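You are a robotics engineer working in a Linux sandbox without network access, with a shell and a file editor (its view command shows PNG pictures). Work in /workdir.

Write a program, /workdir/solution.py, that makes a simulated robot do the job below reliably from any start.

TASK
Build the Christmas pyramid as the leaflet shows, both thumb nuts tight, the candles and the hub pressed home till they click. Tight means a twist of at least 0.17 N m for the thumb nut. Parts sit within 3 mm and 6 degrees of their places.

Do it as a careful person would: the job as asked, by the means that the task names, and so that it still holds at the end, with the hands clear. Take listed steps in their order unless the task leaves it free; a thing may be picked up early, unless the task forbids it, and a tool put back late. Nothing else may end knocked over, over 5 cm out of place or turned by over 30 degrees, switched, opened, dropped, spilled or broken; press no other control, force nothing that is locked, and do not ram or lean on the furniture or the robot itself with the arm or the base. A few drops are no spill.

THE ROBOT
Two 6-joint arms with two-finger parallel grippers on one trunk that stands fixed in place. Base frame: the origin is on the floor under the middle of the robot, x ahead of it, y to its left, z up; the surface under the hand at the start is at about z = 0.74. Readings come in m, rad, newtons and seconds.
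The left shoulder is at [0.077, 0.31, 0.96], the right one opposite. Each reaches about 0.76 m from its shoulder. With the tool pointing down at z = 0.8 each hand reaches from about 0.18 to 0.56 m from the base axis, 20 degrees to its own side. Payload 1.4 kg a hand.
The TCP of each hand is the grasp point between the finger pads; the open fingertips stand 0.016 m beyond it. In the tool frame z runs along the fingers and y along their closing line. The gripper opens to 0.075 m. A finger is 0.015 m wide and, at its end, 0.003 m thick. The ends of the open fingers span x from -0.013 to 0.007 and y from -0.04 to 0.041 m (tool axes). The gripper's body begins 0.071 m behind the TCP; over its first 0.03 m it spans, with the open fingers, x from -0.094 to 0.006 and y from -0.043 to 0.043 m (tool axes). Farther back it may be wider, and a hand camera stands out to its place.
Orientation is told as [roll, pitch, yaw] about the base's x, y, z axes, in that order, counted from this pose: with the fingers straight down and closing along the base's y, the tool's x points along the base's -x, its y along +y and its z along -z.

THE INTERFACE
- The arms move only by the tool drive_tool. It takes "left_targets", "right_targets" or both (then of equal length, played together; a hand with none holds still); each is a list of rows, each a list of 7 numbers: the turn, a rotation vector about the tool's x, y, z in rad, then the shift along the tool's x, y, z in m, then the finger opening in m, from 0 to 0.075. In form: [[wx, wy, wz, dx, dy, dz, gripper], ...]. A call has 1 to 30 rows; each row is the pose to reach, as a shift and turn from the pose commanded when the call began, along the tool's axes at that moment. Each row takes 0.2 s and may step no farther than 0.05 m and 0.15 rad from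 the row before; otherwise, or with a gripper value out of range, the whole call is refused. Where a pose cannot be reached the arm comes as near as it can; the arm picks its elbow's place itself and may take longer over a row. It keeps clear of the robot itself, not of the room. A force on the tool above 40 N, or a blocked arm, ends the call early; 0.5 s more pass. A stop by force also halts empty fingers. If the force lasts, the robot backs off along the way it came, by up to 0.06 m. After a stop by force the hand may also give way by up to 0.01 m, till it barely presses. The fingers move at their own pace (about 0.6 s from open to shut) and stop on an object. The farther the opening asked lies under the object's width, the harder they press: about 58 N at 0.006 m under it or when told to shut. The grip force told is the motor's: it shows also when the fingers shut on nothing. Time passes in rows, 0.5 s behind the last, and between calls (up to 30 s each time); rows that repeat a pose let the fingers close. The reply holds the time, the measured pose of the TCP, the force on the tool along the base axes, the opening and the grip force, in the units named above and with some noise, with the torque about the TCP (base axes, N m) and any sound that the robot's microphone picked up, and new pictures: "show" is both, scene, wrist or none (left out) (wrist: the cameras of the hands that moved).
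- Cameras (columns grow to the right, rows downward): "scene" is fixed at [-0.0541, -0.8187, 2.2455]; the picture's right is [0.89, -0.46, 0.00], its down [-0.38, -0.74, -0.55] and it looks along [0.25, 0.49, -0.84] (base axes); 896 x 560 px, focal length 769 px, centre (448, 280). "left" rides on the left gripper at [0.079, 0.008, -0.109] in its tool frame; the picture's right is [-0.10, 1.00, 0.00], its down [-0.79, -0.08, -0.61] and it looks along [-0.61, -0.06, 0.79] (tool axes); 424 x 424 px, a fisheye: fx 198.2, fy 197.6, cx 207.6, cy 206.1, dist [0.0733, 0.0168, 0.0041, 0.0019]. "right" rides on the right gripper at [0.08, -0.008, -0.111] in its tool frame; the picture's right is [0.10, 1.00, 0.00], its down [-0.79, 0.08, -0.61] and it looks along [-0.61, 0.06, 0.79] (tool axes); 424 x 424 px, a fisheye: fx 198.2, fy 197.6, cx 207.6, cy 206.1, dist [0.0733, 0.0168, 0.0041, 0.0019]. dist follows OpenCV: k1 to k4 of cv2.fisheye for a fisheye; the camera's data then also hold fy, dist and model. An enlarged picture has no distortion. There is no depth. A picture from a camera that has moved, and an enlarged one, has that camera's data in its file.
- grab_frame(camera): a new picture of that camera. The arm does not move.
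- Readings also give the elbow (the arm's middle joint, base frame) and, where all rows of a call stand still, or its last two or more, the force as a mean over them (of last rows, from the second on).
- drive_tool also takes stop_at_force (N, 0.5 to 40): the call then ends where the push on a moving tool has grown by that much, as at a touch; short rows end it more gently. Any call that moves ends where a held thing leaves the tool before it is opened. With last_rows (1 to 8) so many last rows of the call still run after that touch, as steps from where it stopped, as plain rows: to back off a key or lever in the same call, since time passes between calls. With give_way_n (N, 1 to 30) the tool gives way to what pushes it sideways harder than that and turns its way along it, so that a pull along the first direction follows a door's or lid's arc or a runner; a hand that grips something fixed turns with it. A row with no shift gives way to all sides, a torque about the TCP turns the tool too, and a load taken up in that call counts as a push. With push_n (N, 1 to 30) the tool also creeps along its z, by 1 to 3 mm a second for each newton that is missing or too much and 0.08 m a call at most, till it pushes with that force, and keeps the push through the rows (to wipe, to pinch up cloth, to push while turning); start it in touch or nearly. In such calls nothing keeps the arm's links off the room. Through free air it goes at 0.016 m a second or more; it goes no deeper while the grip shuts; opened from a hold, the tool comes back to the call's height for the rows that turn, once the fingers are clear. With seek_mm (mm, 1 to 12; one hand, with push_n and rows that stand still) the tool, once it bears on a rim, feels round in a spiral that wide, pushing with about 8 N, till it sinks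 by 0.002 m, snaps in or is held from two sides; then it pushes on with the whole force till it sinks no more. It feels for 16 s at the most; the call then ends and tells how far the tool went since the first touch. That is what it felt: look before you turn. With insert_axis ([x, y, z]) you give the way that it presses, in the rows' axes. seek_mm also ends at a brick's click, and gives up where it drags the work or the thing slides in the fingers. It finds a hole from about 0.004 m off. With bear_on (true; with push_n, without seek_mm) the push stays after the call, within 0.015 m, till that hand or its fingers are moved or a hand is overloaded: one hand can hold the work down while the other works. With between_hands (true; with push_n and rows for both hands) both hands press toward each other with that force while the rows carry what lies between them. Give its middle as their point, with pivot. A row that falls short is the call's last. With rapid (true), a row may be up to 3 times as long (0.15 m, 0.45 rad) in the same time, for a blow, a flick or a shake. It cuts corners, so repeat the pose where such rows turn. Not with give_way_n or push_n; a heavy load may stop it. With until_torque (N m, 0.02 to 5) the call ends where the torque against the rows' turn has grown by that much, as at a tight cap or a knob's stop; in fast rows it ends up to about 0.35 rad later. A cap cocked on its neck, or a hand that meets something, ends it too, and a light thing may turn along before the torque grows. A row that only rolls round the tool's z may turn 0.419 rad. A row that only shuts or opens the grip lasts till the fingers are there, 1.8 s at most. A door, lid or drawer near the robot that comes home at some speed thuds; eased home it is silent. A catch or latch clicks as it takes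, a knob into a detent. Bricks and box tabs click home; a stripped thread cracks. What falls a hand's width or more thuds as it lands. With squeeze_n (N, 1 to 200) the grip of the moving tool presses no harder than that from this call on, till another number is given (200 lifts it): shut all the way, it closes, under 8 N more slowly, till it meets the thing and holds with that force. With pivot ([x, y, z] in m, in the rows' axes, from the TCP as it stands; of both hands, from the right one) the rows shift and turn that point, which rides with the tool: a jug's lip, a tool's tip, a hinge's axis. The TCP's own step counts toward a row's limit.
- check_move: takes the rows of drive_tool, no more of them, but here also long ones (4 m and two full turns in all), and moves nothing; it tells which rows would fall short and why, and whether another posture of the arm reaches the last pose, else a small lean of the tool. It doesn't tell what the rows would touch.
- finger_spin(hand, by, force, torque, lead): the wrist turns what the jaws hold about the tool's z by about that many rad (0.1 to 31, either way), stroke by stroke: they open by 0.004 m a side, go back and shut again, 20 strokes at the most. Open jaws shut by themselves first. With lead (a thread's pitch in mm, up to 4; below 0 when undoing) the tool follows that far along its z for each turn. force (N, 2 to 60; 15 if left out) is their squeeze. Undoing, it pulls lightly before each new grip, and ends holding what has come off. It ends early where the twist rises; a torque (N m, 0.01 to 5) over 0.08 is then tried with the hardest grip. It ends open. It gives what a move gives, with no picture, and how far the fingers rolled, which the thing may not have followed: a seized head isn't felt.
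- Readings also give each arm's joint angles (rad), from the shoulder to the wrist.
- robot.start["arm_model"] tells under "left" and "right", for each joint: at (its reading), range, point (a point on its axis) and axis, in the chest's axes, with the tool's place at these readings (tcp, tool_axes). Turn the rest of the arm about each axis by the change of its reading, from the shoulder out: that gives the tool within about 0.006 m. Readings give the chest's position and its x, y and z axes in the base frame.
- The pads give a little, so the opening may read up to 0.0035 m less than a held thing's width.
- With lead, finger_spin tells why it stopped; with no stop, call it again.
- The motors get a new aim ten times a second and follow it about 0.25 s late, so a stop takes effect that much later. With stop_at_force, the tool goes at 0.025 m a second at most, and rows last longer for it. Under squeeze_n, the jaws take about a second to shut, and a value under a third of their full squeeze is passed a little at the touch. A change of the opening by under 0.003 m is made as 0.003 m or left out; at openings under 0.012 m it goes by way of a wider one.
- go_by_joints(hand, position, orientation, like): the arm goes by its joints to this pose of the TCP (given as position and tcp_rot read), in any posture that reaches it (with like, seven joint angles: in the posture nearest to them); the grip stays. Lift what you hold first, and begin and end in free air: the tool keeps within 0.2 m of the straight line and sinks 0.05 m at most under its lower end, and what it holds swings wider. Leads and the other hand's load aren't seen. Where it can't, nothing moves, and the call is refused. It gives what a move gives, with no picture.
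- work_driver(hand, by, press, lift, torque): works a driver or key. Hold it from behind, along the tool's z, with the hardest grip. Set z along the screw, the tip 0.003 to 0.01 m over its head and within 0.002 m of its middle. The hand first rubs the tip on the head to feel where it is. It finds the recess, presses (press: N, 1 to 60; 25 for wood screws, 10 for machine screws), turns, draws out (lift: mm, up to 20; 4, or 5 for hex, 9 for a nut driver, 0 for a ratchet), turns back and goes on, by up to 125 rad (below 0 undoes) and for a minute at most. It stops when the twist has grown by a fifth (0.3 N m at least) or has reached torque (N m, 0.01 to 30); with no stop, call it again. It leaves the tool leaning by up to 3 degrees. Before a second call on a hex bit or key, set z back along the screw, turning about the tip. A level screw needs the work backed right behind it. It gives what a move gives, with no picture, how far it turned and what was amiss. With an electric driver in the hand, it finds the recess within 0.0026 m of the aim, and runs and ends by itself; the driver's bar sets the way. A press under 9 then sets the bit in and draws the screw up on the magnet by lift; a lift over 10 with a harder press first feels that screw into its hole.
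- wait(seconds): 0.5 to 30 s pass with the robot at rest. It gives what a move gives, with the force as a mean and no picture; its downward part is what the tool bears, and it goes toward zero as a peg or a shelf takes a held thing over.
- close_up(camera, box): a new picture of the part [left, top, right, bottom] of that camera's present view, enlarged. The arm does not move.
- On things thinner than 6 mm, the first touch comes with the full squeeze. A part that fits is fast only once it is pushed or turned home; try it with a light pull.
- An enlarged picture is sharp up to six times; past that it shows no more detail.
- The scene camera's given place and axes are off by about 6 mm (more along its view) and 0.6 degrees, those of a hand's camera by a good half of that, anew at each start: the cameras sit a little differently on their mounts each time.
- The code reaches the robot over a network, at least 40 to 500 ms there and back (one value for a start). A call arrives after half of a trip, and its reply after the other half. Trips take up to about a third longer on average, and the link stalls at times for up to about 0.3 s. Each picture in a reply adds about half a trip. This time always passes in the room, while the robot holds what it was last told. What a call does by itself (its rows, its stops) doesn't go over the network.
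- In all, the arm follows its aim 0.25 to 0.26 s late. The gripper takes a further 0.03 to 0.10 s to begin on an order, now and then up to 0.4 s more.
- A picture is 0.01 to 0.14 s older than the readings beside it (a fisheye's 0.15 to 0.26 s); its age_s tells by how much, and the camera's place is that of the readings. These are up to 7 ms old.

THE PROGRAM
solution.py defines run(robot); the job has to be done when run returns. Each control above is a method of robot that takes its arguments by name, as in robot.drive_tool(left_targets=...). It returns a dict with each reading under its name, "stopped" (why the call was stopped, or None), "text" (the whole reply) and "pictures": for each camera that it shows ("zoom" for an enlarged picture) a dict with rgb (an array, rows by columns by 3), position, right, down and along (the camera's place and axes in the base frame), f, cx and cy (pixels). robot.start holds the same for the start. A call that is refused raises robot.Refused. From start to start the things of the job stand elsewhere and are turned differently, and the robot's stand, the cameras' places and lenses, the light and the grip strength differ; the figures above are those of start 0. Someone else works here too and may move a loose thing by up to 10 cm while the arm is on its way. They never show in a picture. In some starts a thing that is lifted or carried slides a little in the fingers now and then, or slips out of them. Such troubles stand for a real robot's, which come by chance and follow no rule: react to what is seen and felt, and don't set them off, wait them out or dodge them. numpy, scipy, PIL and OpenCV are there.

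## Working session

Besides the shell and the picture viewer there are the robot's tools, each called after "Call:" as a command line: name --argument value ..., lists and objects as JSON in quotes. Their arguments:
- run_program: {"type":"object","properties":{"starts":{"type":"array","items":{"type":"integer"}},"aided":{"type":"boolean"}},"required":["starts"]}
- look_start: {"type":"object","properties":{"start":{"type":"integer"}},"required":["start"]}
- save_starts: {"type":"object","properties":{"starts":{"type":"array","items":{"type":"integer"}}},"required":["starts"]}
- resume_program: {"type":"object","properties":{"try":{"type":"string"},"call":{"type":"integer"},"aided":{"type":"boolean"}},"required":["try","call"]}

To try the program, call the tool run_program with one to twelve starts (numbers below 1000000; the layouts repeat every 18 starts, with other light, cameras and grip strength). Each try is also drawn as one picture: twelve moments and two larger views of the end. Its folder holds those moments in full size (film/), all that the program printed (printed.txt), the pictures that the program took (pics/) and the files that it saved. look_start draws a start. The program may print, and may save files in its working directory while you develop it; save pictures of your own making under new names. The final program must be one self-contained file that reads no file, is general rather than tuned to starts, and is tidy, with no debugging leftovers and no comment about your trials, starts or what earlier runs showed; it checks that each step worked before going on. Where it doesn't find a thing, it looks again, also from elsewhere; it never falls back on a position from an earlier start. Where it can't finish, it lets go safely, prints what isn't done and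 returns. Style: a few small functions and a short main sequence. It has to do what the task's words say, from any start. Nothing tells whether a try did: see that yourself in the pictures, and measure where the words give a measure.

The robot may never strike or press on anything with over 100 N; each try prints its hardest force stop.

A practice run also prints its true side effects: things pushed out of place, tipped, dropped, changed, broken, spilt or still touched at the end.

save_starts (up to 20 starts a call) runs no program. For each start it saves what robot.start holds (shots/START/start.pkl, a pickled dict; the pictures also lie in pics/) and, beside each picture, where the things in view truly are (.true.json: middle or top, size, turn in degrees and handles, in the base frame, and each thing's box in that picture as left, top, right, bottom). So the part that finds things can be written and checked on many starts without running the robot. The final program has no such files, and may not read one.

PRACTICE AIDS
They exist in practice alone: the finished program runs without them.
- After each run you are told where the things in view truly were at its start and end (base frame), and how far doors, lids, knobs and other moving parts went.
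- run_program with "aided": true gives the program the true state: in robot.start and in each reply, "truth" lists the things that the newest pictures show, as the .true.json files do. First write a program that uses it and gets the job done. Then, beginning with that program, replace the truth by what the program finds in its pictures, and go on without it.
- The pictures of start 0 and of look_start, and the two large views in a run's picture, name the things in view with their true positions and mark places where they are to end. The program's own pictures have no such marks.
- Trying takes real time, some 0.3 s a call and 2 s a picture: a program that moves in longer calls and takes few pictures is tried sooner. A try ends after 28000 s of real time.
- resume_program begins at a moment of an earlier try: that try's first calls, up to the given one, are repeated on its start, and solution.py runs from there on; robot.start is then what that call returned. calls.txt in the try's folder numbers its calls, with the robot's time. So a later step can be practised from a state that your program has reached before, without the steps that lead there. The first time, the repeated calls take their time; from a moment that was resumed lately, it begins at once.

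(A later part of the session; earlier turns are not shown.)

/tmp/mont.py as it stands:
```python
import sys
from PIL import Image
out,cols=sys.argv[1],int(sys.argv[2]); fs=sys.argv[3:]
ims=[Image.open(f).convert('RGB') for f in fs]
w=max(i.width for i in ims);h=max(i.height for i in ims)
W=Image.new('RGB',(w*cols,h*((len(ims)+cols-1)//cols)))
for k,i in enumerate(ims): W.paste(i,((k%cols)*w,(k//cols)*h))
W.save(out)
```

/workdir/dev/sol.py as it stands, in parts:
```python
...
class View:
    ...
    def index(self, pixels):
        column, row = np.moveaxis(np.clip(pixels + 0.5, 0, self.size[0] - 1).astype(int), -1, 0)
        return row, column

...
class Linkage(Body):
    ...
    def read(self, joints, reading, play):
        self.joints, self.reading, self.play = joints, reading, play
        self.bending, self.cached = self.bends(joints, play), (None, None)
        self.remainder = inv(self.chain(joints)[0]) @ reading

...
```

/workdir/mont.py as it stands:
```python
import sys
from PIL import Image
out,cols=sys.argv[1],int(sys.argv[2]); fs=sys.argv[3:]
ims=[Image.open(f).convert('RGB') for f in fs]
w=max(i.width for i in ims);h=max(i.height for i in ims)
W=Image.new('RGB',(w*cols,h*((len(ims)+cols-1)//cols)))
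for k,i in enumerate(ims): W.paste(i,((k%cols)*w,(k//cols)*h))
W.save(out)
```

View /tmp/m.png

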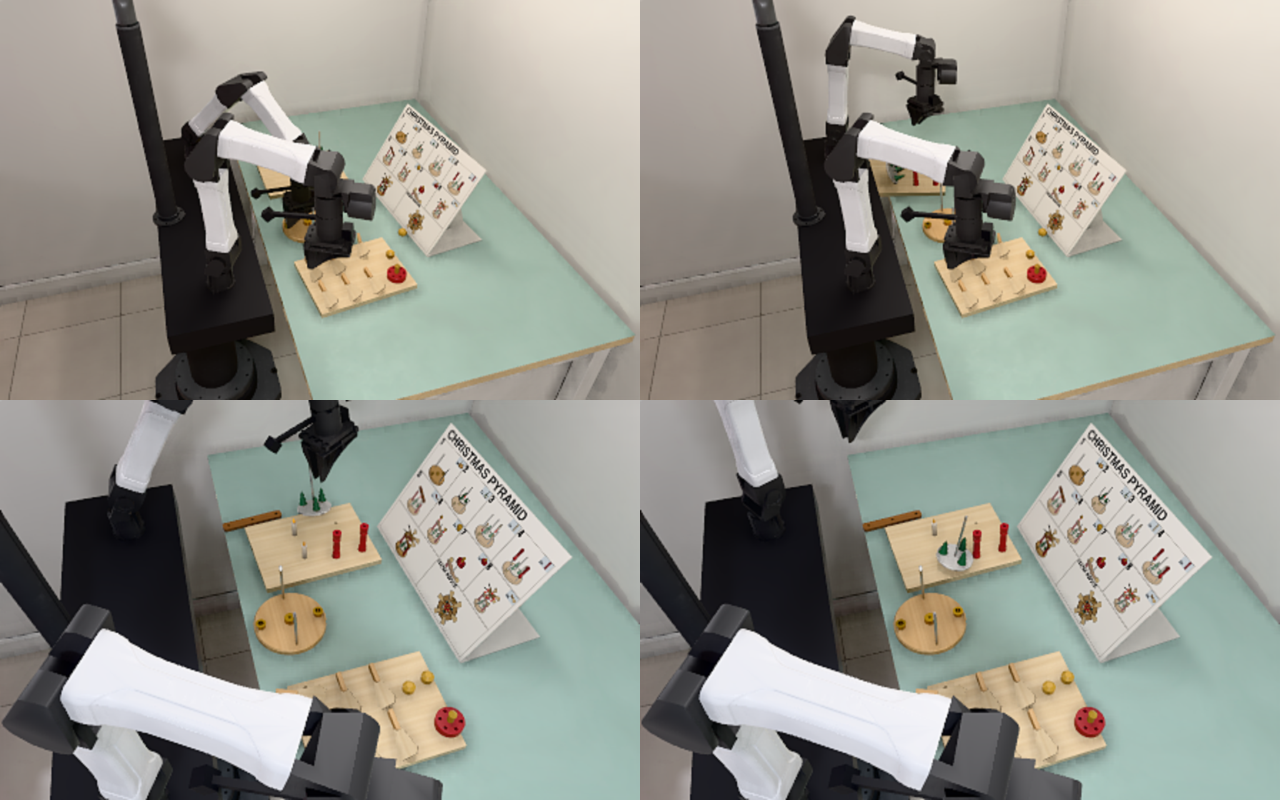

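```bash
cd /workdir/runs; for s in 91 93 95 97 99 101; do echo == $s; grep -E "DROP vane|GIVE UP|TROUBLE|SET DOWN|HAND OVER|ACCEPT.* vane|plan vane|SAVED|LEFT|put cost" 037_start$s/dev.log | grep -v "test drop" | python3 -c "
import sys,re
L=sys.stdin.read().splitlines();on=False
for l in L:
    if 'DROP' in l: on=True
    if not on: continue
    if 'ACCEPT True' in l:
        v=[float(x) for x in re.findall(r'-?\d+\.\d*',l.split('[')[2].split(']')[0])]
        if abs(v[2])>.93: continue
        l=l[:l.index(']',l.index(']')+1)+1]
    if 'ACCEPT False' in l or 'put cost' in l or ('SAVED' in l and 'vane' in l): continue
    print(l[:110])
" | head -${N:-42}; done 2>&1 | head -170
```

```text
== 91
790 DROP vane [ 330.15 -106.15  900.09]
956 SAVED call 670 stock
980 plan vane right 0.47 (10.7 -0.0 19.1 mm | -178.5 0.0 23.5 deg) 
999 DROP vane [ 403.92 -155.89  848.75]
1168 SAVED call 811 stock
1191 plan vane right 1.08 (14.2 -0.0 21.8 mm | -173.9 0.0 46.6 deg) 
1222 LEFT vane True False
1249 plan vane right 0.67 (10.7 -0.0 19.1 mm | -178.5 0.0 23.5 deg) 
1268 DROP vane [ 445.75 -120.76  844.84]
1360 ACCEPT True vane 0.80 [ 450.54 -112.26  754.55] [ 0.29 -0.41  0.86]
1435 ACCEPT True vane 0.77 [ 450.34 -113.11  754.38] [ 0.3  -0.4   0.86]
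1435 SAVED call 984 stock
1466 ACCEPT True vane 0.79 [ 450.51 -111.37  755.05] [ 0.29 -0.41  0.86]
1466 plan vane right 0.73 (13.2 -0.0 18.1 mm | -173.9 0.0 46.6 deg) 
1494 LEFT vane True False
1522 plan vane right 0.81 (11.2 -0.0 23.1 mm | -178.5 0.0 23.5 deg) 
1541 DROP vane [ 416.3  -254.15  840.77]
1632 ACCEPT True vane 0.83 [ 448.9  -260.69  766.43] [-0.65 -0.22 -0.73]
1708 ACCEPT True vane 0.77 [ 448.71 -260.82  766.61] [-0.65 -0.22 -0.73]
1708 SAVED call 1159 stock
1727 ACCEPT True vane 0.83 [ 448.08 -260.99  766.84] [-0.63 -0.21 -0.74]
1727 plan vane right 15.26 (21.0 7.9 0.1 mm | -21.0 -66.2 159.8 deg) True
1743 TROUBLE the vane is not in the fingers 
1902 SAVED call 1292 stock
1922 plan vane right 0.82 (11.2 -0.0 23.1 mm | -178.5 0.0 23.5 deg) 
1954 LEFT vane True False
1999 plan vane right 3.55 (1.3 0.0 24.7 mm | 0.0 150.0 0.0 deg) True
2090 TROUBLE the vane does not go in 
2093 SET DOWN vane 1 [ 0.97 -0.26 -0.    0.26  0.97  0.   -0.   -0.    1.    0.37 -0.39  0.75]
2187 ACCEPT True vane 0.72 [ 408.65 -403.1   747.03] [0.35 0.43 0.84]
2268 ACCEPT True vane 0.80 [ 409.26 -404.13  746.42] [0.33 0.45 0.83]
2268 SAVED call 1527 stock
2289 plan vane right 4.19 (-0.0 0.0 -19.5 mm | 0.0 0.0 0.0 deg) True
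2316 HAND OVER (5.3 0.0 19.1 mm | 0.0 165.0 0.0 deg)
2364 LEFT vane True False
2380 ACCEPT True vane 0.83 [ 407.75 -404.97  747.75] [0.35 0.42 0.83]
2380 plan vane right 1.00 (5.3 0.0 19.1 mm | 0.0 165.0 0.0 deg) 
2414 LEFT vane True False
2414 TROUBLE a vane is not found 
2574 SAVED call 1713 stock
2574 TROUBLE a vane is not found 
2574 GIVE UP vane
== 93
656 DROP vane [318.26 -57.82 888.96]
854 SAVED call 514 stock
878 plan vane right 0.63 (10.7 -0.0 19.1 mm | -178.5 0.0 23.5 deg) 
899 DROP vane [360.72 -98.74 855.91]
1008 ACCEPT True vane 0.80 [403.66 -81.35 751.23] [-0.6  -0.79  0.14]
1099 ACCEPT True vane 0.74 [403.18 -81.36 751.33] [-0.6  -0.79  0.12]
1099 SAVED call 654 stock
1130 ACCEPT True vane 0.82 [402.42 -79.7  752.3 ] [-0.6  -0.78  0.15]
1130 plan vane right 23.09 (18.0 -11.5 8.0 mm | -90.0 0.0 0.0 deg) True
1147 TROUBLE the vane cannot be handed over 
1154 SET DOWN vane 0.1 [-0.98  0.16  0.12 -0.15 -0.17 -0.97 -0.14 -0.97  0.19  0.4  -0.38  0.75]
1263 ACCEPT True vane 0.74 [ 354.4  -376.53  751.03] [-0.15 -0.97  0.19]
1348 ACCEPT True vane 0.76 [ 353.57 -376.68  751.21] [-0.16 -0.97  0.19]
1348 SAVED call 795 stock
1369 plan vane right 0.65 (10.7 -0.0 19.1 mm | -178.5 0.0 23.5 deg) 
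1390 DROP vane [ 313.64 -116.    914.  ]
1499 ACCEPT True vane 0.77 [ 353.27 -376.27  750.93] [-0.15 -0.97  0.19]
1587 ACCEPT True vane 0.77 [ 353.45 -376.06  751.1 ] [-0.16 -0.97  0.19]
1587 SAVED call 934 stock
1608 plan vane right 0.67 (10.7 -0.0 19.1 mm | -178.5 0.0 23.5 deg) 
1629 DROP vane [ 392.48 -259.1   830.59]
1737 ACCEPT True vane 0.76 [ 352.98 -375.23  751.11] [-0.16 -0.97  0.19]
1737 ACCEPT True vane 0.76 [ 395.95 -272.45  766.88] [ 0.83 -0.53  0.19]
1824 ACCEPT True vane 0.71 [ 396.38 -273.69  766.49] [ 0.83 -0.51  0.24]
1824 ACCEPT True vane 0.77 [ 353.81 -376.94  751.01] [-0.15 -0.97  0.19]
1824 SAVED call 1073 stock
1845 ACCEPT True vane 0.83 [ 396.   -273.11  767.57] [ 0.83 -0.52  0.19]
1845 plan vane right 4.82 (23.8 -10.0 8.0 mm | 29.6 -110.4 -110.4 deg) True
1915 LEFT vane True False
1933 plan vane right 0.64 (10.7 -0.0 19.1 mm | -178.5 0.0 23.5 deg) 
1968 LEFT vane True False
1998 ACCEPT True vane 0.84 [ 353.51 -378.09  750.93] [-0.15 -0.97  0.2 ]
1998 plan vane right 23.32 (18.0 -11.5 8.0 mm | -90.0 0.0 0.0 deg) True
2017 TROUBLE the vane cannot be handed over 
2024 SET DOWN vane 0.1 [-0.99 -0.09  0.12 -0.1  -0.21 -0.97  0.11 -0.97  0.2   0.43 -0.27  0.76]
2133 ACCEPT True vane 0.74 [ 391.96 -273.05  767.03] [ 0.05 -0.98  0.19]
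2222 ACCEPT True vane 0.77 [ 392.73 -274.24  766.82] [ 0.05 -0.98  0.19]
2222 SAVED call 1292 stock
2244 plan vane right 0.69 (10.7 -0.0 19.1 mm | -178.5 0.0 23.5 deg) 
2283 LEFT vane True False
2335 ACCEPT True vane 0.81 [ 391.53 -273.37  767.54] [ 0.06 -0.98  0.19]
2335 plan vane right 23.35 (18.0 -11.5 8.0 mm | -90.0 0.0 0.0 deg) True
== 95
538 DROP vane [ 345.62 -157.3   844.76]
623 SAVED call 452 stock
640 plan vane right 1.06 (14.2 -0.0 21.8 mm | -173.9 0.0 46.6 deg) 
668 LEFT vane True False
693 plan vane right 0.50 (10.7 -0.0 19.1 mm | -178.5 0.0 23.5 deg) 
710 DROP vane [ 407.24 -179.54  835.16]
794 ACCEPT True vane 0.75 [ 392.44 -199.12  766.77] [ 0.9  -0.35  0.28]
794 SAVED call 575 stock
812 ACCEPT True vane 0.76 [ 391.96 -197.76  767.14] [ 0.91 -0.37  0.19]
812 TROUBLE no hand can take the vane where it lies 
889 ACCEPT True vane 0.68 [ 392.16 -198.64  766.73] [ 0.9  -0.37  0.21]
889 SAVED call 648 stock
905 plan vane right 0.60 (10.7 -0.0 19.1 mm | -178.5 0.0 23.5 deg) 
923 DROP vane [ 392.29 -122.24  871.84]
1006 ACCEPT True vane 0.72 [ 391.4  -204.44  766.85] [ 0.87 -0.43  0.22]
1006 ACCEPT True vane 0.79 [ 418.64 -126.67  754.15] [ 0.   -0.51  0.86]
1006 SAVED call 737 stock
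1024 ACCEPT True vane 0.76 [ 391.2  -203.82  767.67] [ 0.88 -0.44  0.19]
1024 plan vane right 23.39 (18.0 -11.5 8.0 mm | -90.0 0.0 0.0 deg) True
1044 TROUBLE the vane cannot be handed over 
1049 SET DOWN vane 0.1 [-0.88  0.46  0.1  -0.18 -0.12 -0.98 -0.43 -0.88  0.18  0.39 -0.41  0.75]
1136 ACCEPT True vane 0.74 [ 418.09 -126.98  754.54] [-0.   -0.51  0.86]
1136 ACCEPT True vane 0.69 [ 355.64 -396.71  750.68] [-0.46 -0.87  0.2 ]
1136 SAVED call 826 stock
1152 plan vane right 0.53 (10.7 -0.0 19.1 mm | -178.5 0.0 23.5 deg) 
1169 DROP vane [ 390.51 -257.28  833.33]
1254 ACCEPT True vane 0.74 [ 418.62 -126.75  754.4 ] [ 0.   -0.51  0.86]
1254 ACCEPT True vane 0.64 [ 355.28 -397.51  750.82] [-0.46 -0.86  0.2 ]
1254 ACCEPT True vane 0.73 [ 422.67 -277.6   767.03] [-0.68  0.16 -0.72]
1254 SAVED call 915 stock
1269 plan vane right 0.53 (10.7 -0.0 19.1 mm | -178.5 0.0 23.5 deg) 
1301 LEFT vane True False
1314 plan vane right 0.84 (11.2 -0.0 23.1 mm | -178.5 0.0 23.5 deg) 
1343 LEFT vane True False
1386 ACCEPT True vane 0.80 [ 354.99 -397.57  751.42] [-0.46 -0.86  0.21]
1386 plan vane right 23.34 (18.0 -11.5 8.0 mm | -90.0 0.0 0.0 deg) True
1402 TROUBLE the vane cannot be handed over 
1407 SET DOWN vane 0.1 [-0.96  0.24  0.12 -0.16 -0.16 -0.97 -0.22 -0.96  0.19  0.42 -0.24  0.76]
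1492 ACCEPT True vane 0.76 [ 417.93 -126.39  754.3 ] [ 0.   -0.51  0.86]
1492 ACCEPT True vane 0.76 [ 374.18 -236.5   767.08] [-0.24 -0.95  0.18]
1492 SAVED call 1073 stock
1508 plan vane right 3.48 (0.0 -0.0 -19.5 mm | -0.0 0.0 180.0 deg) True
== 97
1408 DROP vane [ 381.85 -142.5   846.18]
1504 ACCEPT True vane 0.72 [ 380.85 -281.17  754.81] [0.19 0.5  0.85]
1588 ACCEPT True vane 0.74 [ 380.41 -281.63  754.87] [0.19 0.5  0.84]
1588 SAVED call 1039 stock
1614 plan vane right 1.30 (13.2 -0.0 18.1 mm | -173.9 0.0 46.6 deg) 
1634 DROP vane [ 473.9  -170.41  792.43]
1730 ACCEPT True vane 0.73 [ 379.98 -281.2   754.35] [0.18 0.47 0.87]
1730 ACCEPT True vane 0.79 [ 463.32 -176.59  763.31] [ 0.36 -0.39  0.85]
1815 ACCEPT True vane 0.74 [ 379.69 -281.21  754.7 ] [0.18 0.51 0.84]
1815 ACCEPT True vane 0.76 [ 462.7  -176.35  763.04] [ 0.37 -0.39  0.84]
1815 SAVED call 1178 stock
1840 ACCEPT True vane 0.80 [ 462.  -176.6  763.2] [ 0.36 -0.39  0.85]
1840 plan vane right 1.62 (13.2 -0.0 18.1 mm | -173.9 0.0 46.6 deg) 
1868 LEFT vane False False
1868 TROUBLE the vane is not seen in its seat 
1960 ACCEPT True vane 0.75 [ 380.08 -280.84  755.08] [0.19 0.49 0.85]
2046 ACCEPT True vane 0.76 [ 380.74 -282.72  753.99] [0.17 0.49 0.85]
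2046 SAVED call 1320 stock
2073 plan vane right 1.32 (13.2 -0.0 18.1 mm | -173.9 0.0 46.6 deg) 
2094 DROP vane [ 448.62 -235.2   856.63]
2191 ACCEPT True vane 0.74 [ 380.25 -282.33  754.79] [0.19 0.49 0.85]
2191 ACCEPT True vane 0.77 [ 466.5  -240.66  767.1 ] [ 0.92 -0.34  0.2 ]
2283 ACCEPT True vane 0.74 [ 380.14 -282.2   754.32] [0.18 0.46 0.87]
2283 ACCEPT True vane 0.70 [ 466.25 -240.1   767.04] [ 0.92 -0.35  0.18]
2283 SAVED call 1458 stock
2311 ACCEPT True vane 0.80 [ 463.4  -241.    767.79] [ 0.92 -0.34  0.19]
2311 plan vane right 2.96 (18.0 -11.5 8.0 mm | -90.0 0.0 0.0 deg) 
2341 LEFT vane False False
2341 TROUBLE the vane is not seen in its seat 
2432 ACCEPT True vane 0.73 [ 379.13 -282.19  754.57] [0.19 0.47 0.86]
2520 ACCEPT True vane 0.74 [ 379.26 -282.24  753.97] [0.17 0.46 0.87]
2520 SAVED call 1599 stock
2548 plan vane right 1.78 (13.2 -0.0 18.1 mm | -173.9 0.0 46.6 deg) 
2571 DROP vane [ 492.9  -228.99  870.03]
2669 ACCEPT True vane 0.72 [ 378.82 -282.3   754.92] [0.19 0.48 0.85]
2669 ACCEPT True vane 0.84 [ 473.81 -210.24  764.21] [ 0.17 -0.68  0.71]
2759 ACCEPT True vane 0.75 [ 378.98 -282.53  754.77] [0.19 0.47 0.86]
2759 ACCEPT True vane 0.80 [ 473.33 -210.06  763.81] [ 0.18 -0.68  0.71]
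2759 SAVED call 1740 stock
2787 ACCEPT True vane 0.77 [ 377.37 -282.88  754.82] [0.19 0.47 0.86]
```

```bash
cd /workdir/runs; awk '$1>=1727 && $1<=1752' 037_start91/dev.log | grep -v miss | cut -c1-200; awk '$1>=1999 && $1<=2100' 037_start91/dev.log | grep -E "see|PECK|hover|in hand|put|HAND|TROUBLE|lowered|STUCK|grasp err|nudged" | cut -c1-170 | head -40
```

```text
1727   drive r 26  at [ 421.8 -255.9  839.1] aim-at [2.   0.73 3.26] F [3.6, 1.3, -1.4] w 74.9 0.1 
1727 ACCEPT True vane 0.83 [ 448.08 -260.99  766.84] [-0.63 -0.21 -0.74] 0.83/138 0.42/43 0.47/0 0.41/0
1727 see v177 
1727 see v178 
1727 plan vane right 15.26 (21.0 7.9 0.1 mm | -21.0 -66.2 159.8 deg) True
1734   drive r 2  at [ 421.1 -255.4  839.4] aim-at [ 1.14  0.4  -0.44] F [1.6, 0.0, -2.1] w 44.8 0.1 
1735   drive r 2  at [ 421.1 -255.3  839.3] aim-at [ 0.44  0.8  -0.04] F [-0.3, -0.3, -0.6] w 28.9 0.0 
1735 travel right 0 [4. 4.]
1738   drive r 10  at [ 434.6 -246.8  810.4] aim-at [-0.28  1.69 -2.54] F [-4.3, 0.8, -0.4] w 28.9 0.0 
1738 see v179 vane 0.82/125 s3.6 d0.6/1.1
1740   drive r 6  at [ 432.1 -238.3  789.1] aim-at [-2.27  1.2  -7.78] F [0.4, -0.6, 1.5] w 28.9 0.0 
1740 see v180 vane 0.82/137 s2.4 d1.0/0.4
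1742   drive r 5  at [ 431.1 -233.4  774.9] aim-at [-1.06  2.61 -5.72] F [0.4, 0.3, 2.1] w 28.9 0.1 
1742 grasp error (0.8 -1.5 0.8 mm | 0.2 0.1 0.1 deg)
1743   drive r 2 {'squeeze_n': 40} at [ 430.8 -233.9  775.6] aim-at [ 0.59  1.47 -1.17] F [2.4, -0.1, 0.2] w 8.7 42.4 
1743 TROUBLE the vane is not in the fingers 
1744   drive r 2  at [ 430.7 -233.8  775.5] aim-at [ 0.39  0.87 -0.37] F [0.4, -0.1, 0.7] w 25.5 0.0 
1746   drive r 7  at [ 433.3 -244.9  809.4] aim-at [ 3.   -1.93  6.52] F [-4.7, 0.8, -0.6] w 25.5 0.1 
1746 travel right 0 [4. 4.]
1750   drive r 15  at [ 256.  -412.   987.7] aim-at [-5.58  1.8   1.61] F [4.4, -1.5, 1.6] w 25.5 0.0 
1752   drive l 2  at [244.7 414.9 989.3] aim-at [1.2  0.64 0.33] F [0.6, -0.1, -0.4] w 74.9 0.1 
1752 see v181 fing 0.88/59 s1.2 d0.1/0.0 | fing 0.77/68 s1.8 d0.2/0.1
1752 see v182 fing 0.86/49 s2.4 d0.2/0.1 | fing 0.81/50 s2.9 d0.2/0.1
1999 see v204 
1999 see v205 
2013 see v206 vane 0.82/135 s0.9 d0.4/0.2
2015 see v207 vane 0.74/118 s1.8 d0.8/0.2
2016 grasp error (-2.9 -4.6 -3.0 mm | 0.7 -0.3 -0.3 deg)
2020 see v208 vane 0.85/73 s1.2 d0.9/0.5
2020 in hand (3.2 -0.1 2.0 mm | -0.0 0.5 0.4 deg)
2020 put cost 1.3882195099259311
2020 put vane [-0.86  0.   -0.51 -0.    1.    0.    0.51  0.   -0.86]
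2025 see v209 base 0.77/18 s2.6 d1.9/0.3 | turn 0.86/51 s2.3 d1.0/0.3 | hub 0.86/128 s2.1 d0.7/0.2 | colu 0.78/45 s0.9 d0.2/0.3 | colu 0.78/59 s1.3 d0.1/0.2 | bar 0.84/83
2026 see v210 base 0.79/25 s2.6 d1.0/0.1 | turn 0.86/64 s1.5 d0.3/0.1 | hub 0.86/131 s1.3 d0.3/0.1 | colu 0.74/54 s0.6 d0.1/0.3 | colu 0.68/61 s1.1 d0.2/0.3 | bar 0.83/88
2026 hover [-0.55  0.91  5.16]
2030 PECK vane 0.0 [3.46 2.9  0.68]
2031 see v211 base 0.79/24 s1.0 d0.4/0.1 | turn 0.80/69 s1.9 d0.5/0.2 | hub 0.85/128 s1.7 d0.3/0.1 | colu 0.77/59 s1.1 d0.2/0.0 | colu 0.68/60 s0.8 d0.1/0.2 | bar 0.77/82
2031 hover [-0.86 -0.82  2.86]
2034 PECK vane 0.0 [3.59 3.18 0.82]
2035 see v212 base 0.80/21 s1.9 d0.8/0.1 | turn 0.82/69 s2.1 d0.4/0.2 | hub 0.85/130 s2.1 d0.5/0.2 | colu 0.73/56 s2.4 d0.4/0.3 | colu 0.65/65 s0.9 d0.2/0.4 | bar 0.77/82
2035 hover [0.93 0.06 2.97]
2038 PECK vane 1.5 [4.75 3.04 0.34]
2039 see v213 base 0.81/22 s1.5 d0.7/0.1 | turn 0.81/72 s1.7 d0.4/0.2 | hub 0.84/129 s1.7 d0.3/0.1 | colu 0.74/64 s2.9 d0.5/0.0 | colu 0.68/62 s0.7 d0.1/0.5 | bar 0.78/82
2039 hover [-1.34 -0.54  6.91]
2042 PECK vane 1.5 [2.1  3.75 0.91]
2043 see v214 base 0.79/23 s1.9 d0.6/0.2 | turn 0.81/69 s2.8 d0.6/0.2 | hub 0.85/121 s2.7 d0.6/0.2 | colu 0.76/58 s3.4 d0.7/0.2 | colu 0.65/63 s1.0 d0.1/0.6 | bar 0.77/88
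2043 hover [ 2.25 -0.78  2.29]
2046 PECK vane 3.0 [7.33 1.38 0.39]
2047 see v215 base 0.73/28 s2.6 d0.9/0.2 | turn 0.84/65 s2.7 d0.6/0.2 | hub 0.84/128 s1.5 d0.3/0.1 | colu 0.75/59 s2.9 d0.5/0.1 | colu 0.72/63 s1.0 d0.2/0.1 | bar 0.81/86
2047 hover [-3.73  1.17  4.32]
2050 PECK vane 3.0 [-0.56  3.08  0.13]
2051 see v216 base 0.80/25 s1.5 d0.3/0.2 | turn 0.82/66 s2.9 d0.4/0.2 | hub 0.85/128 s2.9 d0.5/0.2 | colu 0.73/64 s2.8 d0.5/0.1 | colu 0.68/59 s1.8 d0.4/0.4 | bar 0.79/85
2051 hover [-0.83  0.17  2.73]
2054 PECK vane 1.5 [3.44 4.47 0.21]
2055 see v217 base 0.79/21 s1.3 d1.0/0.6 | turn 0.82/70 s1.0 d0.4/0.8 | hub 0.84/129 s1.3 d0.4/0.7 | colu 0.76/58 s1.0 d0.2/0.2 | colu 0.70/63 s0.7 d0.1/0.4 | bar 0.80/81
2055 hover [0.16 0.05 4.41]
2058 PECK vane 1.5 [3.22 2.09 0.14]
2059 see v218 base 0.72/24 s3.0 d1.0/0.3 | turn 0.86/67 s0.7 d0.1/0.2 | hub 0.85/128 s1.7 d0.4/0.1 | colu 0.75/60 s1.7 d0.2/0.1 | colu 0.70/67 s1.5 d0.3/0.5 | bar 0.80/81
2059 hover [0.9  0.15 3.6 ]
2062 PECK vane 1.1 [4.62 4.54 0.69]
2063 see v219 base 0.77/20 s2.5 d1.1/0.1 | turn 0.86/65 s1.3 d0.3/0.2 | hub 0.85/125 s2.5 d0.5/0.2 | colu 0.74/54 s2.0 d0.3/0.1 | colu 0.68/61 s0.7 d0.1/0.5 | bar 0.79/84
2063 hover [0.61 1.37 4.49]
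2066 PECK vane 1.1 [4.47 1.65 0.22]
```

```bash
cd /workdir/runs/037_start91; python3 /workdir/mont.py /tmp/m.png 4 v204.jpg v206.jpg v207.jpg v208.jpg v209.jpg v211.jpg v216.jpg v219.jpg; awk '$1>=1999 && $1<=2036' dev.log | grep -v "see " | cut -c1-170; grep -E "see v21[01]" dev.log | cut -c150-400
```

```text
1999   drive r 28  at [ 571.8 -178.4  814.9] aim-at [-1.29  0.21 -8.69] F [-1.3, 0.1, 1.1] w 74.5 0.0 
1999      miss [ 0.  0. -2.  1.  1. -5.] [-1.  1.  1. -1. -1.  1.] [-0.23  0.13 -0.16]
1999 ACCEPT True vane 0.85 [ 616.12 -180.43  750.23] [-0.07  0.19  0.98] 0.85/12 0.53/177 0.63/3 0.62/3
1999 plan vane right 3.55 (1.3 0.0 24.7 mm | 0.0 150.0 0.0 deg) True
2005   drive r 2  at [ 571.4 -177.4  815. ] aim-at [1.36 0.22 0.06] F [-1.5, 0.5, -0.9] w 56.6 0.1 
2006   drive r 2  at [ 571.4 -177.2  815.2] aim-at [ 0.96  1.03 -0.05] F [-0.6, 0.6, -1.4] w 26.6 0.0 
2006   drive r 2  at [ 571.2 -176.8  814.7] aim-at [1.16 0.83 0.66] F [-5.6, -0.9, -0.3] w 19.4 0.0 
2006 travel right 0 [4. 4.]
2013   drive r 27  at [ 591.4 -220.6  806.4] aim-at [-1.3  -0.19 -5.28] F [-5.6, 0.2, -0.3] w 19.4 0.0 
2013      miss [-1.  3. -6.  4. -2. -4.] [-1.  1. -1.  1. -1. -1.] [-0.37  0.2  -0.21]
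2015   drive r 6  at [ 597.1 -211.2  788.9] aim-at [ 0.74  2.35 -8.16] F [-2.8, -1.6, 0.5] w 19.4 0.0 
2015      miss [1. 4. 4. 2. 3. 1.] [ 1.  1. -1. -1.  1.  1.] [ 2.31 -0.05  3.12]
2016   drive r 5  at [ 600.9 -205.3  776.7] aim-at [-1.85  1.38 -9.7 ] F [-2.9, -0.7, 2.3] w 19.4 0.1 
2016      miss [-0. -5. 25. -5.  2.  0.] [ 1.  1. -1. -1.  1.  1.] [4.49 0.96 4.25]
2016 grasp error (-2.9 -4.6 -3.0 mm | 0.7 -0.3 -0.3 deg)
2018   drive r 2 {'squeeze_n': 40} at [ 601.2 -205.4  776.8] aim-at [ 0.31  1.33 -0.14] F [2.2, -0.3, -0.3] w 8.0 41.8 
2020   drive r 7  at [ 600.2 -205.8  802.5] aim-at [ 3.05  1.98 14.8 ] F [-6.1, -1.0, -2.5] w 8.0 41.5 
2020      miss [  1. -24.  32. -21.   1.   1.] [ 0.1 -1.  -1.   1.   0.  -0. ] [-0.45 -0.08 -3.61]
2020 in hand (3.2 -0.1 2.0 mm | -0.0 0.5 0.4 deg)
2020 put cost 1.3882195099259311
2020 put vane [-0.86  0.   -0.51 -0.    1.    0.    0.51  0.   -0.86]
2020 travel right 0 [4. 4.]
2025   drive r 19  at [372.4  -1.9 948.3] aim-at [0.53 1.65 5.55] F [0.4, 0.6, -0.5] w 8.0 41.7 
2025      miss [-1.  3. -6.  9.  3.  2.] [ 1. -1.  1. -1.  1.  1.] [-0.1   1.07 -0.2 ]
2026   drive r 4  at [374.   -4.5 939. ] aim-at [ 2.32 -0.95 -8.18] F [0.0, 0.6, 1.6] w 8.0 41.8 
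2026      miss [-1. -2.  5. -5. -3. -4.] [-1.   1.   1.  -1.   1.   0.2] [-0.28  0.71  0.62]
2026 hover [-0.55  0.91  5.16]
2030   drive r 10  at [377.4  -2.4 935. ] aim-at [ -2.64  -1.99 -17.33] F [2.8, 4.3, 8.5] w 8.0 41.8 
2030      miss [-1.  9. 18. -6. -3. -0.] [-1.  1.  1. -1. -1. -1.] [2.94 2.57 8.59]
2030 PECK vane 0.0 [3.46 2.9  0.68]
2031   drive r 4  at [373.7  -5.7 937. ] aim-at [ 0.57  1.45 -1.86] F [-3.9, -4.7, -2.1] w 8.0 41.6 
2031      miss [ 1. -1. -7.  5.  3.  5.] [-1.   1.  -1.   1.  -1.  -0.9] [-0.56 -0.51 -2.15]
2031 hover [-0.86 -0.82  2.86]
2034   drive r 9  at [377.3  -1.3 934.7] aim-at [ -2.58  -2.53 -16.98] F [1.8, 3.6, 8.9] w 8.0 41.5 
2034      miss [ -1.   5.  25. -10.  -1.   7.] [-0.3  1.   1.  -1.  -0.2 -1. ] [3.14 2.93 8.77]
2034 PECK vane 0.0 [3.59 3.18 0.82]
2035   drive r 4  at [375.7  -4.6 937.2] aim-at [ 0.38  1.12 -2.54] F [-3.5, -3.5, -1.5] w 8.0 41.5 
2035      miss [-0. -5.  3. -3.  1. -2.] [-1.  1. -1.  1. -1.  1.] [-0.17  0.19 -1.4 ]
2035 hover [0.93 0.06 2.97]
0.2/0.3 | bar 0.83/88 s2.1 d0.2/0.2 | vane 0.86/123 s1.2 d0.1/0.1 | vane 0.89/89 s2.0 d0.2/0.1 | vane 0.83/110 s1.6 d0.1/0.1 | vane 0.70/46 s2.5 d0.2/0.2
0.1/0.2 | bar 0.77/82 s10.3 d0.9/0.6 | vane 0.83/128 s6.7 d0.6/0.5 | vane 0.89/90 s4.5 d0.3/0.3 | vane 0.82/106 s6.0 d0.4/0.3 | vane 0.70/42 s2.2 d0.1/0.1
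```

View /tmp/m.png

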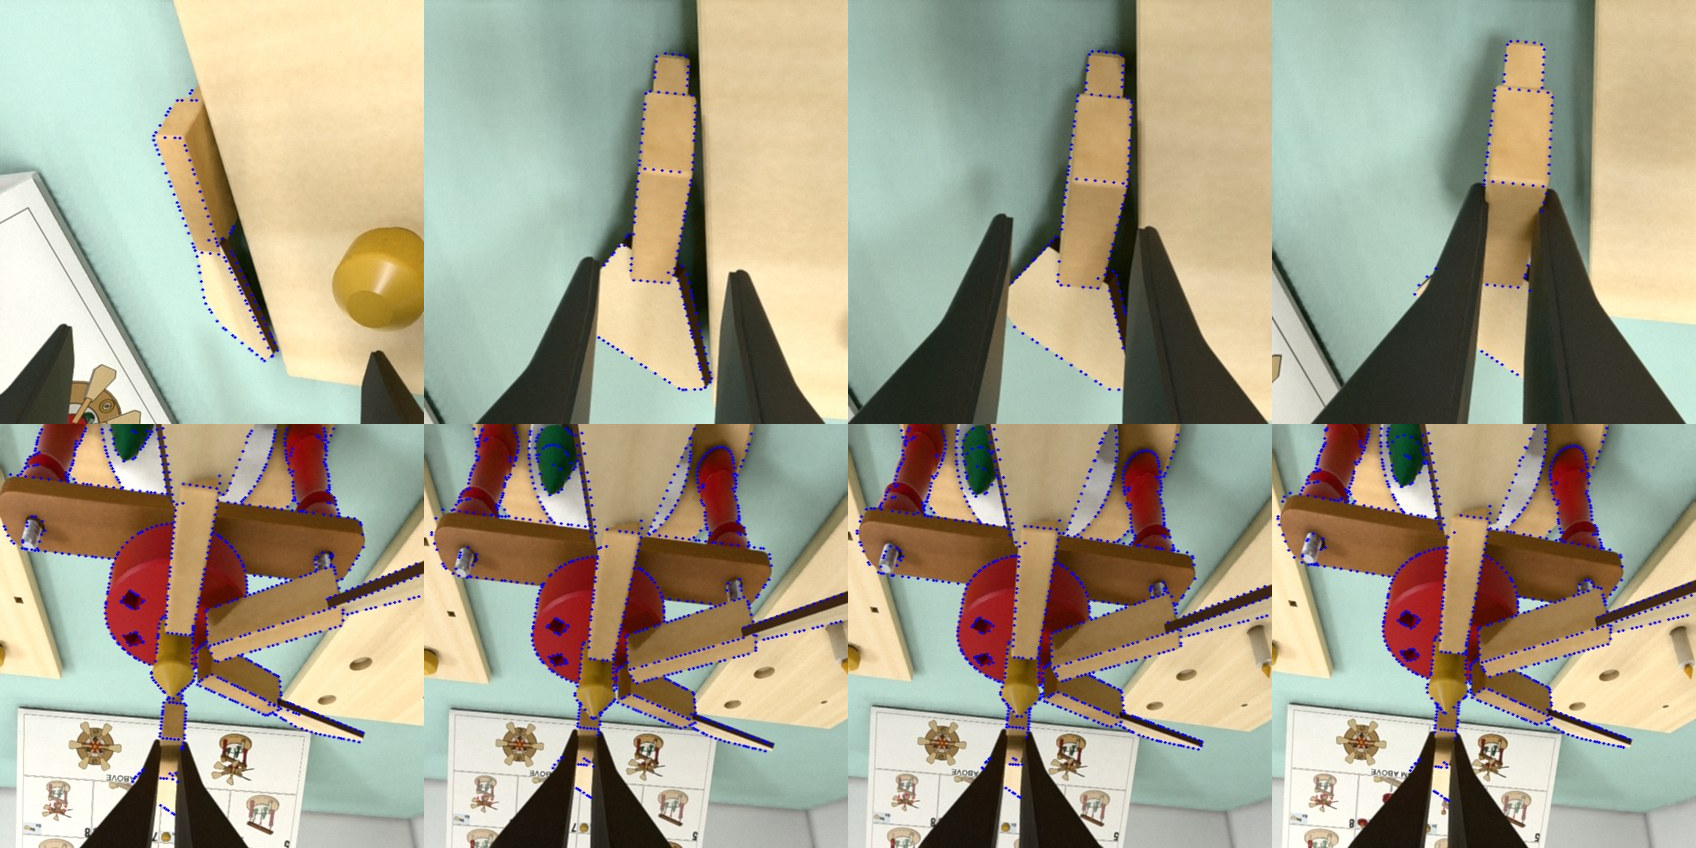

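```bash
cd /workdir/dev; mkdir -p old37; cp p*.py old37/; sed -n 100,194p p05_vision.py; cd /workdir/runs; for s in 93 95 99 101; do grep -E "SAVED|TROUBLE" 037_start$s/dev.log | grep -v "test drop" | grep -B1 TROUBLE | grep -v "^--" | tr '\n' ';' | cut -c1-700; echo; done; grep -E "ACCEPT.* vane|plan vane|TROUBLE|HAND|SAVED" 037_start99/dev.log | awk '$1>=1080 && $1<1700' | grep -vE "\[ ?-?0\.[0-2]?[0-9]? +-?0\.[0-2]?[0-9]? +(1\.|0\.9[5-9])" | cut -c1-120;
```

```text
        keep, points, pixels = keep[seen], points[seen], pixels[seen]
        hole = shape.is_hole[keep]
        slope = np.stack([view.project(points + 1e-5 * axis) - pixels for axis in local[:3, :3].T], -1) / 1e-5
        along = np.einsum('nij,nj->ni', slope, shape.tangents[keep])
        normal = unit(along[:, ::-1] * (1, -1))
        gain = np.einsum('ni,nij->nj', normal, slope)
        outward = shape.other[keep] + shape.one[keep] * ~hole[:, None]
        sign = np.where(np.einsum('nj,nj->n', gain, outward) < 0, -1, 1)[:, None]
        normal, gain, scale = normal * sign, gain * sign, norm(gain, axis=1)
        reach, behind, number = cast(solids, eye[:3, 3], view.rays(pixels + 1.5 * normal) @ eye[:3, :3].T)
        depth, paint = shape.cast(apply(inv(local), (0, 0, 0)), view.rays(pixels - 1.5 * normal) @ local[:3, :3])
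        inside = np.where(np.isfinite(depth) & ~hole, paint, shape.material[keep])
        slack = 0.5 * MM + np.where(rim[keep], 1.5, 7) / scale
        ok = ((reach > norm(points, axis=1) - slack) | (number < 0)) & (norm(along, axis=1) > 0.25 * scale)
        self.index, self.pixels, self.normal, self.scale = keep[ok], pixels[ok], normal[ok], scale[ok]
        self.inside, self.outside = inside[ok], np.where(hole, DARK, behind)[ok]
        self.rows = np.c_[np.cross(shape.points[self.index], gain[ok]), gain[ok]]
        self.sight = apply(inv(local), (0, 0, 0)) - shape.middle

    def edges(self, reach):
        """Where edges cross each normal within reach, in pixels, and how well they suit the outline."""
        steps, side = np.arange(-reach - 2, reach + 3), self.normal[:, None, ::-1] * (1, -1)
        line = self.pixels[:, None] + steps[:, None] * self.normal[:, None]
        rgb = sum(self.view.colours(line + k * side) for k in (-1.2, 0, 1.2)) / 3
        tone = tone_of(rgb) - self.view.white
        rise = norm(rgb[:, 2:] - rgb[:, :-2], axis=-1)
        before, here, after = rise[:, :-2], rise[:, 1:-1], rise[:, 2:]
        peak = (here >= after) & (here > before)
        place = steps[2:-2] + peak * 0.5 * (before - after) / np.minimum(before - 2 * here + after, -1e-6)
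        jump = norm((tone[:, 3:-1] - tone[:, 1:-3]) * (0.45, 1, 1), axis=-1)
        inside, outside = likeness(tone[:, :-4], self.inside[:, None]), likeness(tone[:, 4:], self.outside[:, None])
        return place, peak * np.clip((jump - 0.012) / 0.1, 0, 1) * (0.08 + inside) * (0.25 + 0.75 * outside)


def best_step(rows, strength, mean, cov, blur):
    """Samples the motions that the belief allows for the one that puts most points on edges."""
    values, vectors = np.linalg.eigh(cov)
    root = vectors * np.sqrt(np.maximum(values, 0))
    moves, reach = (rows @ root).astype('f4'), strength.shape[1] // 2
    starts = (rows @ mean + reach + 0.5).astype('f4')
    centre, width, lines = np.zeros(len(mean)), np.eye(len(mean)), np.arange(len(rows)) * (2 * reach + 1)
    for sigma in np.geomspace(max(blur, 1.3), 1.3, 5):
        near = cv2.GaussianBlur(strength.astype('f4'), (0, 1), sigma, borderType=cv2.BORDER_CONSTANT)
        merit = np.log(0.06 + near * (2.5 * sigma)).ravel() * min(1, 60 / len(rows))
        tries = centre + RANDOM.standard_normal((500, len(mean))) @ width.T
        places = np.clip(starts + tries.astype('f4') @ moves.T, 0, 2 * reach).astype(int)
        score = merit[lines + places].sum(1) - 0.5 * np.square(tries).sum(1)
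        best = tries[np.argsort(-score)[:25]]
        centre = (best.mean(0) + best[0]) / 2
        width = np.linalg.cholesky(0.85 * np.cov(best.T) + 0.15 * width @ width.T + 1e-9 * np.eye(len(mean)))
    return mean + root @ best[0]


class Fit:
    """The change of the estimates that lays a part's outline on the edges in a view."""

    def __init__(self, world, part, view):
        self.belief, self.part, self.before = world.belief, part, world.belief.estimates()
        self.change, self.expected = np.zeros(len(self.belief.cov)), 0
        for stage in range(5):
            self.outline, self.share, self.count = Outline(view, part.shape, part.pose, world.solids(view)), 0.0, 0
            self.expected = self.expected or len(self.outline.rows)
            if len(self.outline.rows) < 10 or self.improve(0.4 ** stage) < 0.7 + 0.3 * stage:
                break
        self.belief.step(self.before, 0 * self.change)

    def improve(self, trust):
        outline, rows = self.outline, self.outline.rows
        self.link = self.part.link(outline.view.camera)
        shared = self.belief.cov @ self.link.T
        cov, mean = self.link @ shared, -self.link @ self.change
        doubt = trust * np.sqrt(np.mean(np.sum(rows @ cov * rows, axis=1)))
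        place, strength = outline.edges(int(np.clip(4 * doubt, 5, 70)))
        step = best_step(rows, strength, mean * (trust == 1), cov * trust ** 2, doubt / 2) if doubt > 1.2 else 0 * mean
        noise = (0.5 ** 2 + (0.08 * MM * outline.scale) ** 2) * max(1, len(rows) / 30)
        for sigma in (2.2, 1.6, 1.2, 1.0, 1.0):
            match = strength * np.exp(-0.5 * np.square((place - (rows @ step)[:, None]) / sigma))
            total = match.sum(1)
            weight, offset = total / (total + 0.03), (match * place).sum(1) / (total + 1e-9)
            self.information = rows.T * (weight / noise) @ rows
            self.pull = rows.T @ (weight / noise * offset) - self.information @ mean
            gain = np.linalg.solve(np.eye(6) + self.information @ cov, self.pull)
            step = mean + cov @ gain
        self.change = shared @ gain
        self.belief.step(self.before, self.change)
        plain = np.where(outline.inside == outline.outside, 0.3, 1)
        self.share, self.count = np.average(total / (total + 0.06), weights=plain), len(rows)
        self.surprise = np.sqrt(max(gain @ cov @ gain, 0))  #DEV
        return np.sqrt(np.mean(np.square(rows @ step)))

    def keep(self):
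        """The models' sizes are not exact, so the distance from the camera counts for less."""
        depth = np.r_[0, 0, 0, self.outline.sight * 0.13 * MM / self.part.shape.radius]
        soften = inv(np.eye(6) + self.information @ (np.diag(spread(0.08, 0.08) ** 2) + np.outer(depth, depth)))
        self.belief.absorb(self.before, self.link, soften @ self.information, soften @ self.pull)
1099 SAVED call 654 stock;1147 TROUBLE the vane cannot be handed over ;1968 SAVED call 1143 vane;2017 TROUBLE the vane cannot be handed over ;2283 SAVED call 1319 vane;2353 TROUBLE the vane cannot be handed over ;2555 SAVED call 1478 stock;2594 TROUBLE the vane cannot be handed over ;

794 SAVED call 575 stock;812 TROUBLE no hand can take the vane where it lies ;1006 SAVED call 737 stock;1044 TROUBLE the vane cannot be handed over ;1343 SAVED call 965 vane;1402 TROUBLE the vane cannot be handed over ;1577 SAVED call 1112 vane;1608 TROUBLE the vane cannot be handed over ;

659 SAVED call 458 stock;688 TROUBLE the vane is not seen where it should be ;1176 SAVED call 782 vane;1214 TROUBLE the vane is not in the fingers ;1517 SAVED call 1004 vane;1547 TROUBLE the vane is not where it was ;1628 SAVED call 1086 stock;1681 TROUBLE no hand can take the vane where it lies ;

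819 SAVED call 474 stock;839 TROUBLE no hand can take the vane where it lies ;1776 SAVED call 1001 vane;1874 TROUBLE the vane cannot be handed over ;

1101 ACCEPT True vane 0.80 [442.87 -85.54 767.86] [-0.31  0.02 -0.95] 0.80/162 0.44/19 0.34/0 0.38/0
1101 plan vane right 3.23 (33.2 0.0 -4.2 mm | 0.0 -45.0 0.0 deg) True
1129 HAND OVER (10.7 -0.0 19.1 mm | -178.5 0.0 23.5 deg)
1176 SAVED call 782 vane
1199 ACCEPT True vane 0.77 [ 490.3  -113.87  764.02] [ 0.66 -0.27  0.7 ] 0.77/45 0.47/135 0.31/0 0.25/0
1199 plan vane right 3.19 (21.0 -7.9 15.9 mm | -134.1 -7.3 17.6 deg) 
1214 TROUBLE the vane is not in the fingers 
1296 ACCEPT True vane 0.72 [ 494.13 -115.58  763.11] [ 0.42 -0.32  0.85] 0.77/32 0.57/1
1296 ACCEPT True vane 0.72 [478.03  61.76 751.94] [-0.64 -0.77 -0.01] 0.77/91 0.41/0
1296 SAVED call 867 stock
1311 plan vane right 0.65 (10.7 -0.0 19.1 mm | -178.5 0.0 23.5 deg) 
1331 TROUBLE test drop of vane 
1418 ACCEPT True vane 0.73 [ 493.71 -115.18  763.72] [ 0.41 -0.32  0.85] 0.78/31 0.59/2
1418 ACCEPT True vane 0.73 [477.69  61.8  752.1 ] [-0.64 -0.77 -0.01] 0.78/91 0.35/0
1418 ACCEPT True vane 0.81 [ 383.09 -125.94  766.48] [0.94 0.25 0.24] 0.81/76 0.78/75 0.59/102 0.42/151 0.49/0 0.47/0
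1418 SAVED call 957 stock
1441 ACCEPT True vane 0.79 [ 492.75 -114.71  763.2 ] [ 0.43 -0.32  0.85] 0.79/32 0.47/148 0.33/0 0.15/0
1441 plan vane right 3.39 (23.8 -7.0 15.0 mm | -131.2 -14.6 35.2 deg) 
1474 SAVED call 981 vane
1486 plan vane right 1.09 (11.2 -0.0 23.1 mm | -178.5 0.0 23.5 deg) 
1517 SAVED call 1004 vane
1547 ACCEPT False vane 0.60 [477.76  61.88 752.09] [-0.64 -0.77 -0.01] 0.60/90 0.36/89 0.20/0 0.10/0
1547 TROUBLE the vane is not where it was 
1628 ACCEPT True vane 0.78 [ 382.35 -125.74  766.83] [0.95 0.24 0.19] 0.83/79 0.45/0
1628 ACCEPT True vane 0.73 [477.68  62.16 751.97] [-0.64 -0.77 -0.01] 0.73/91 0.52/86 0.73/91 0.43/115 0.37/0 0.37/0
1628 SAVED call 1086 stock
1681 ACCEPT True vane 0.82 [ 381.72 -125.16  767.9 ] [0.95 0.23 0.19] 0.82/79 0.53/103 0.30/0 0.34/0
1681 TROUBLE no hand can take the vane where it lies 
```

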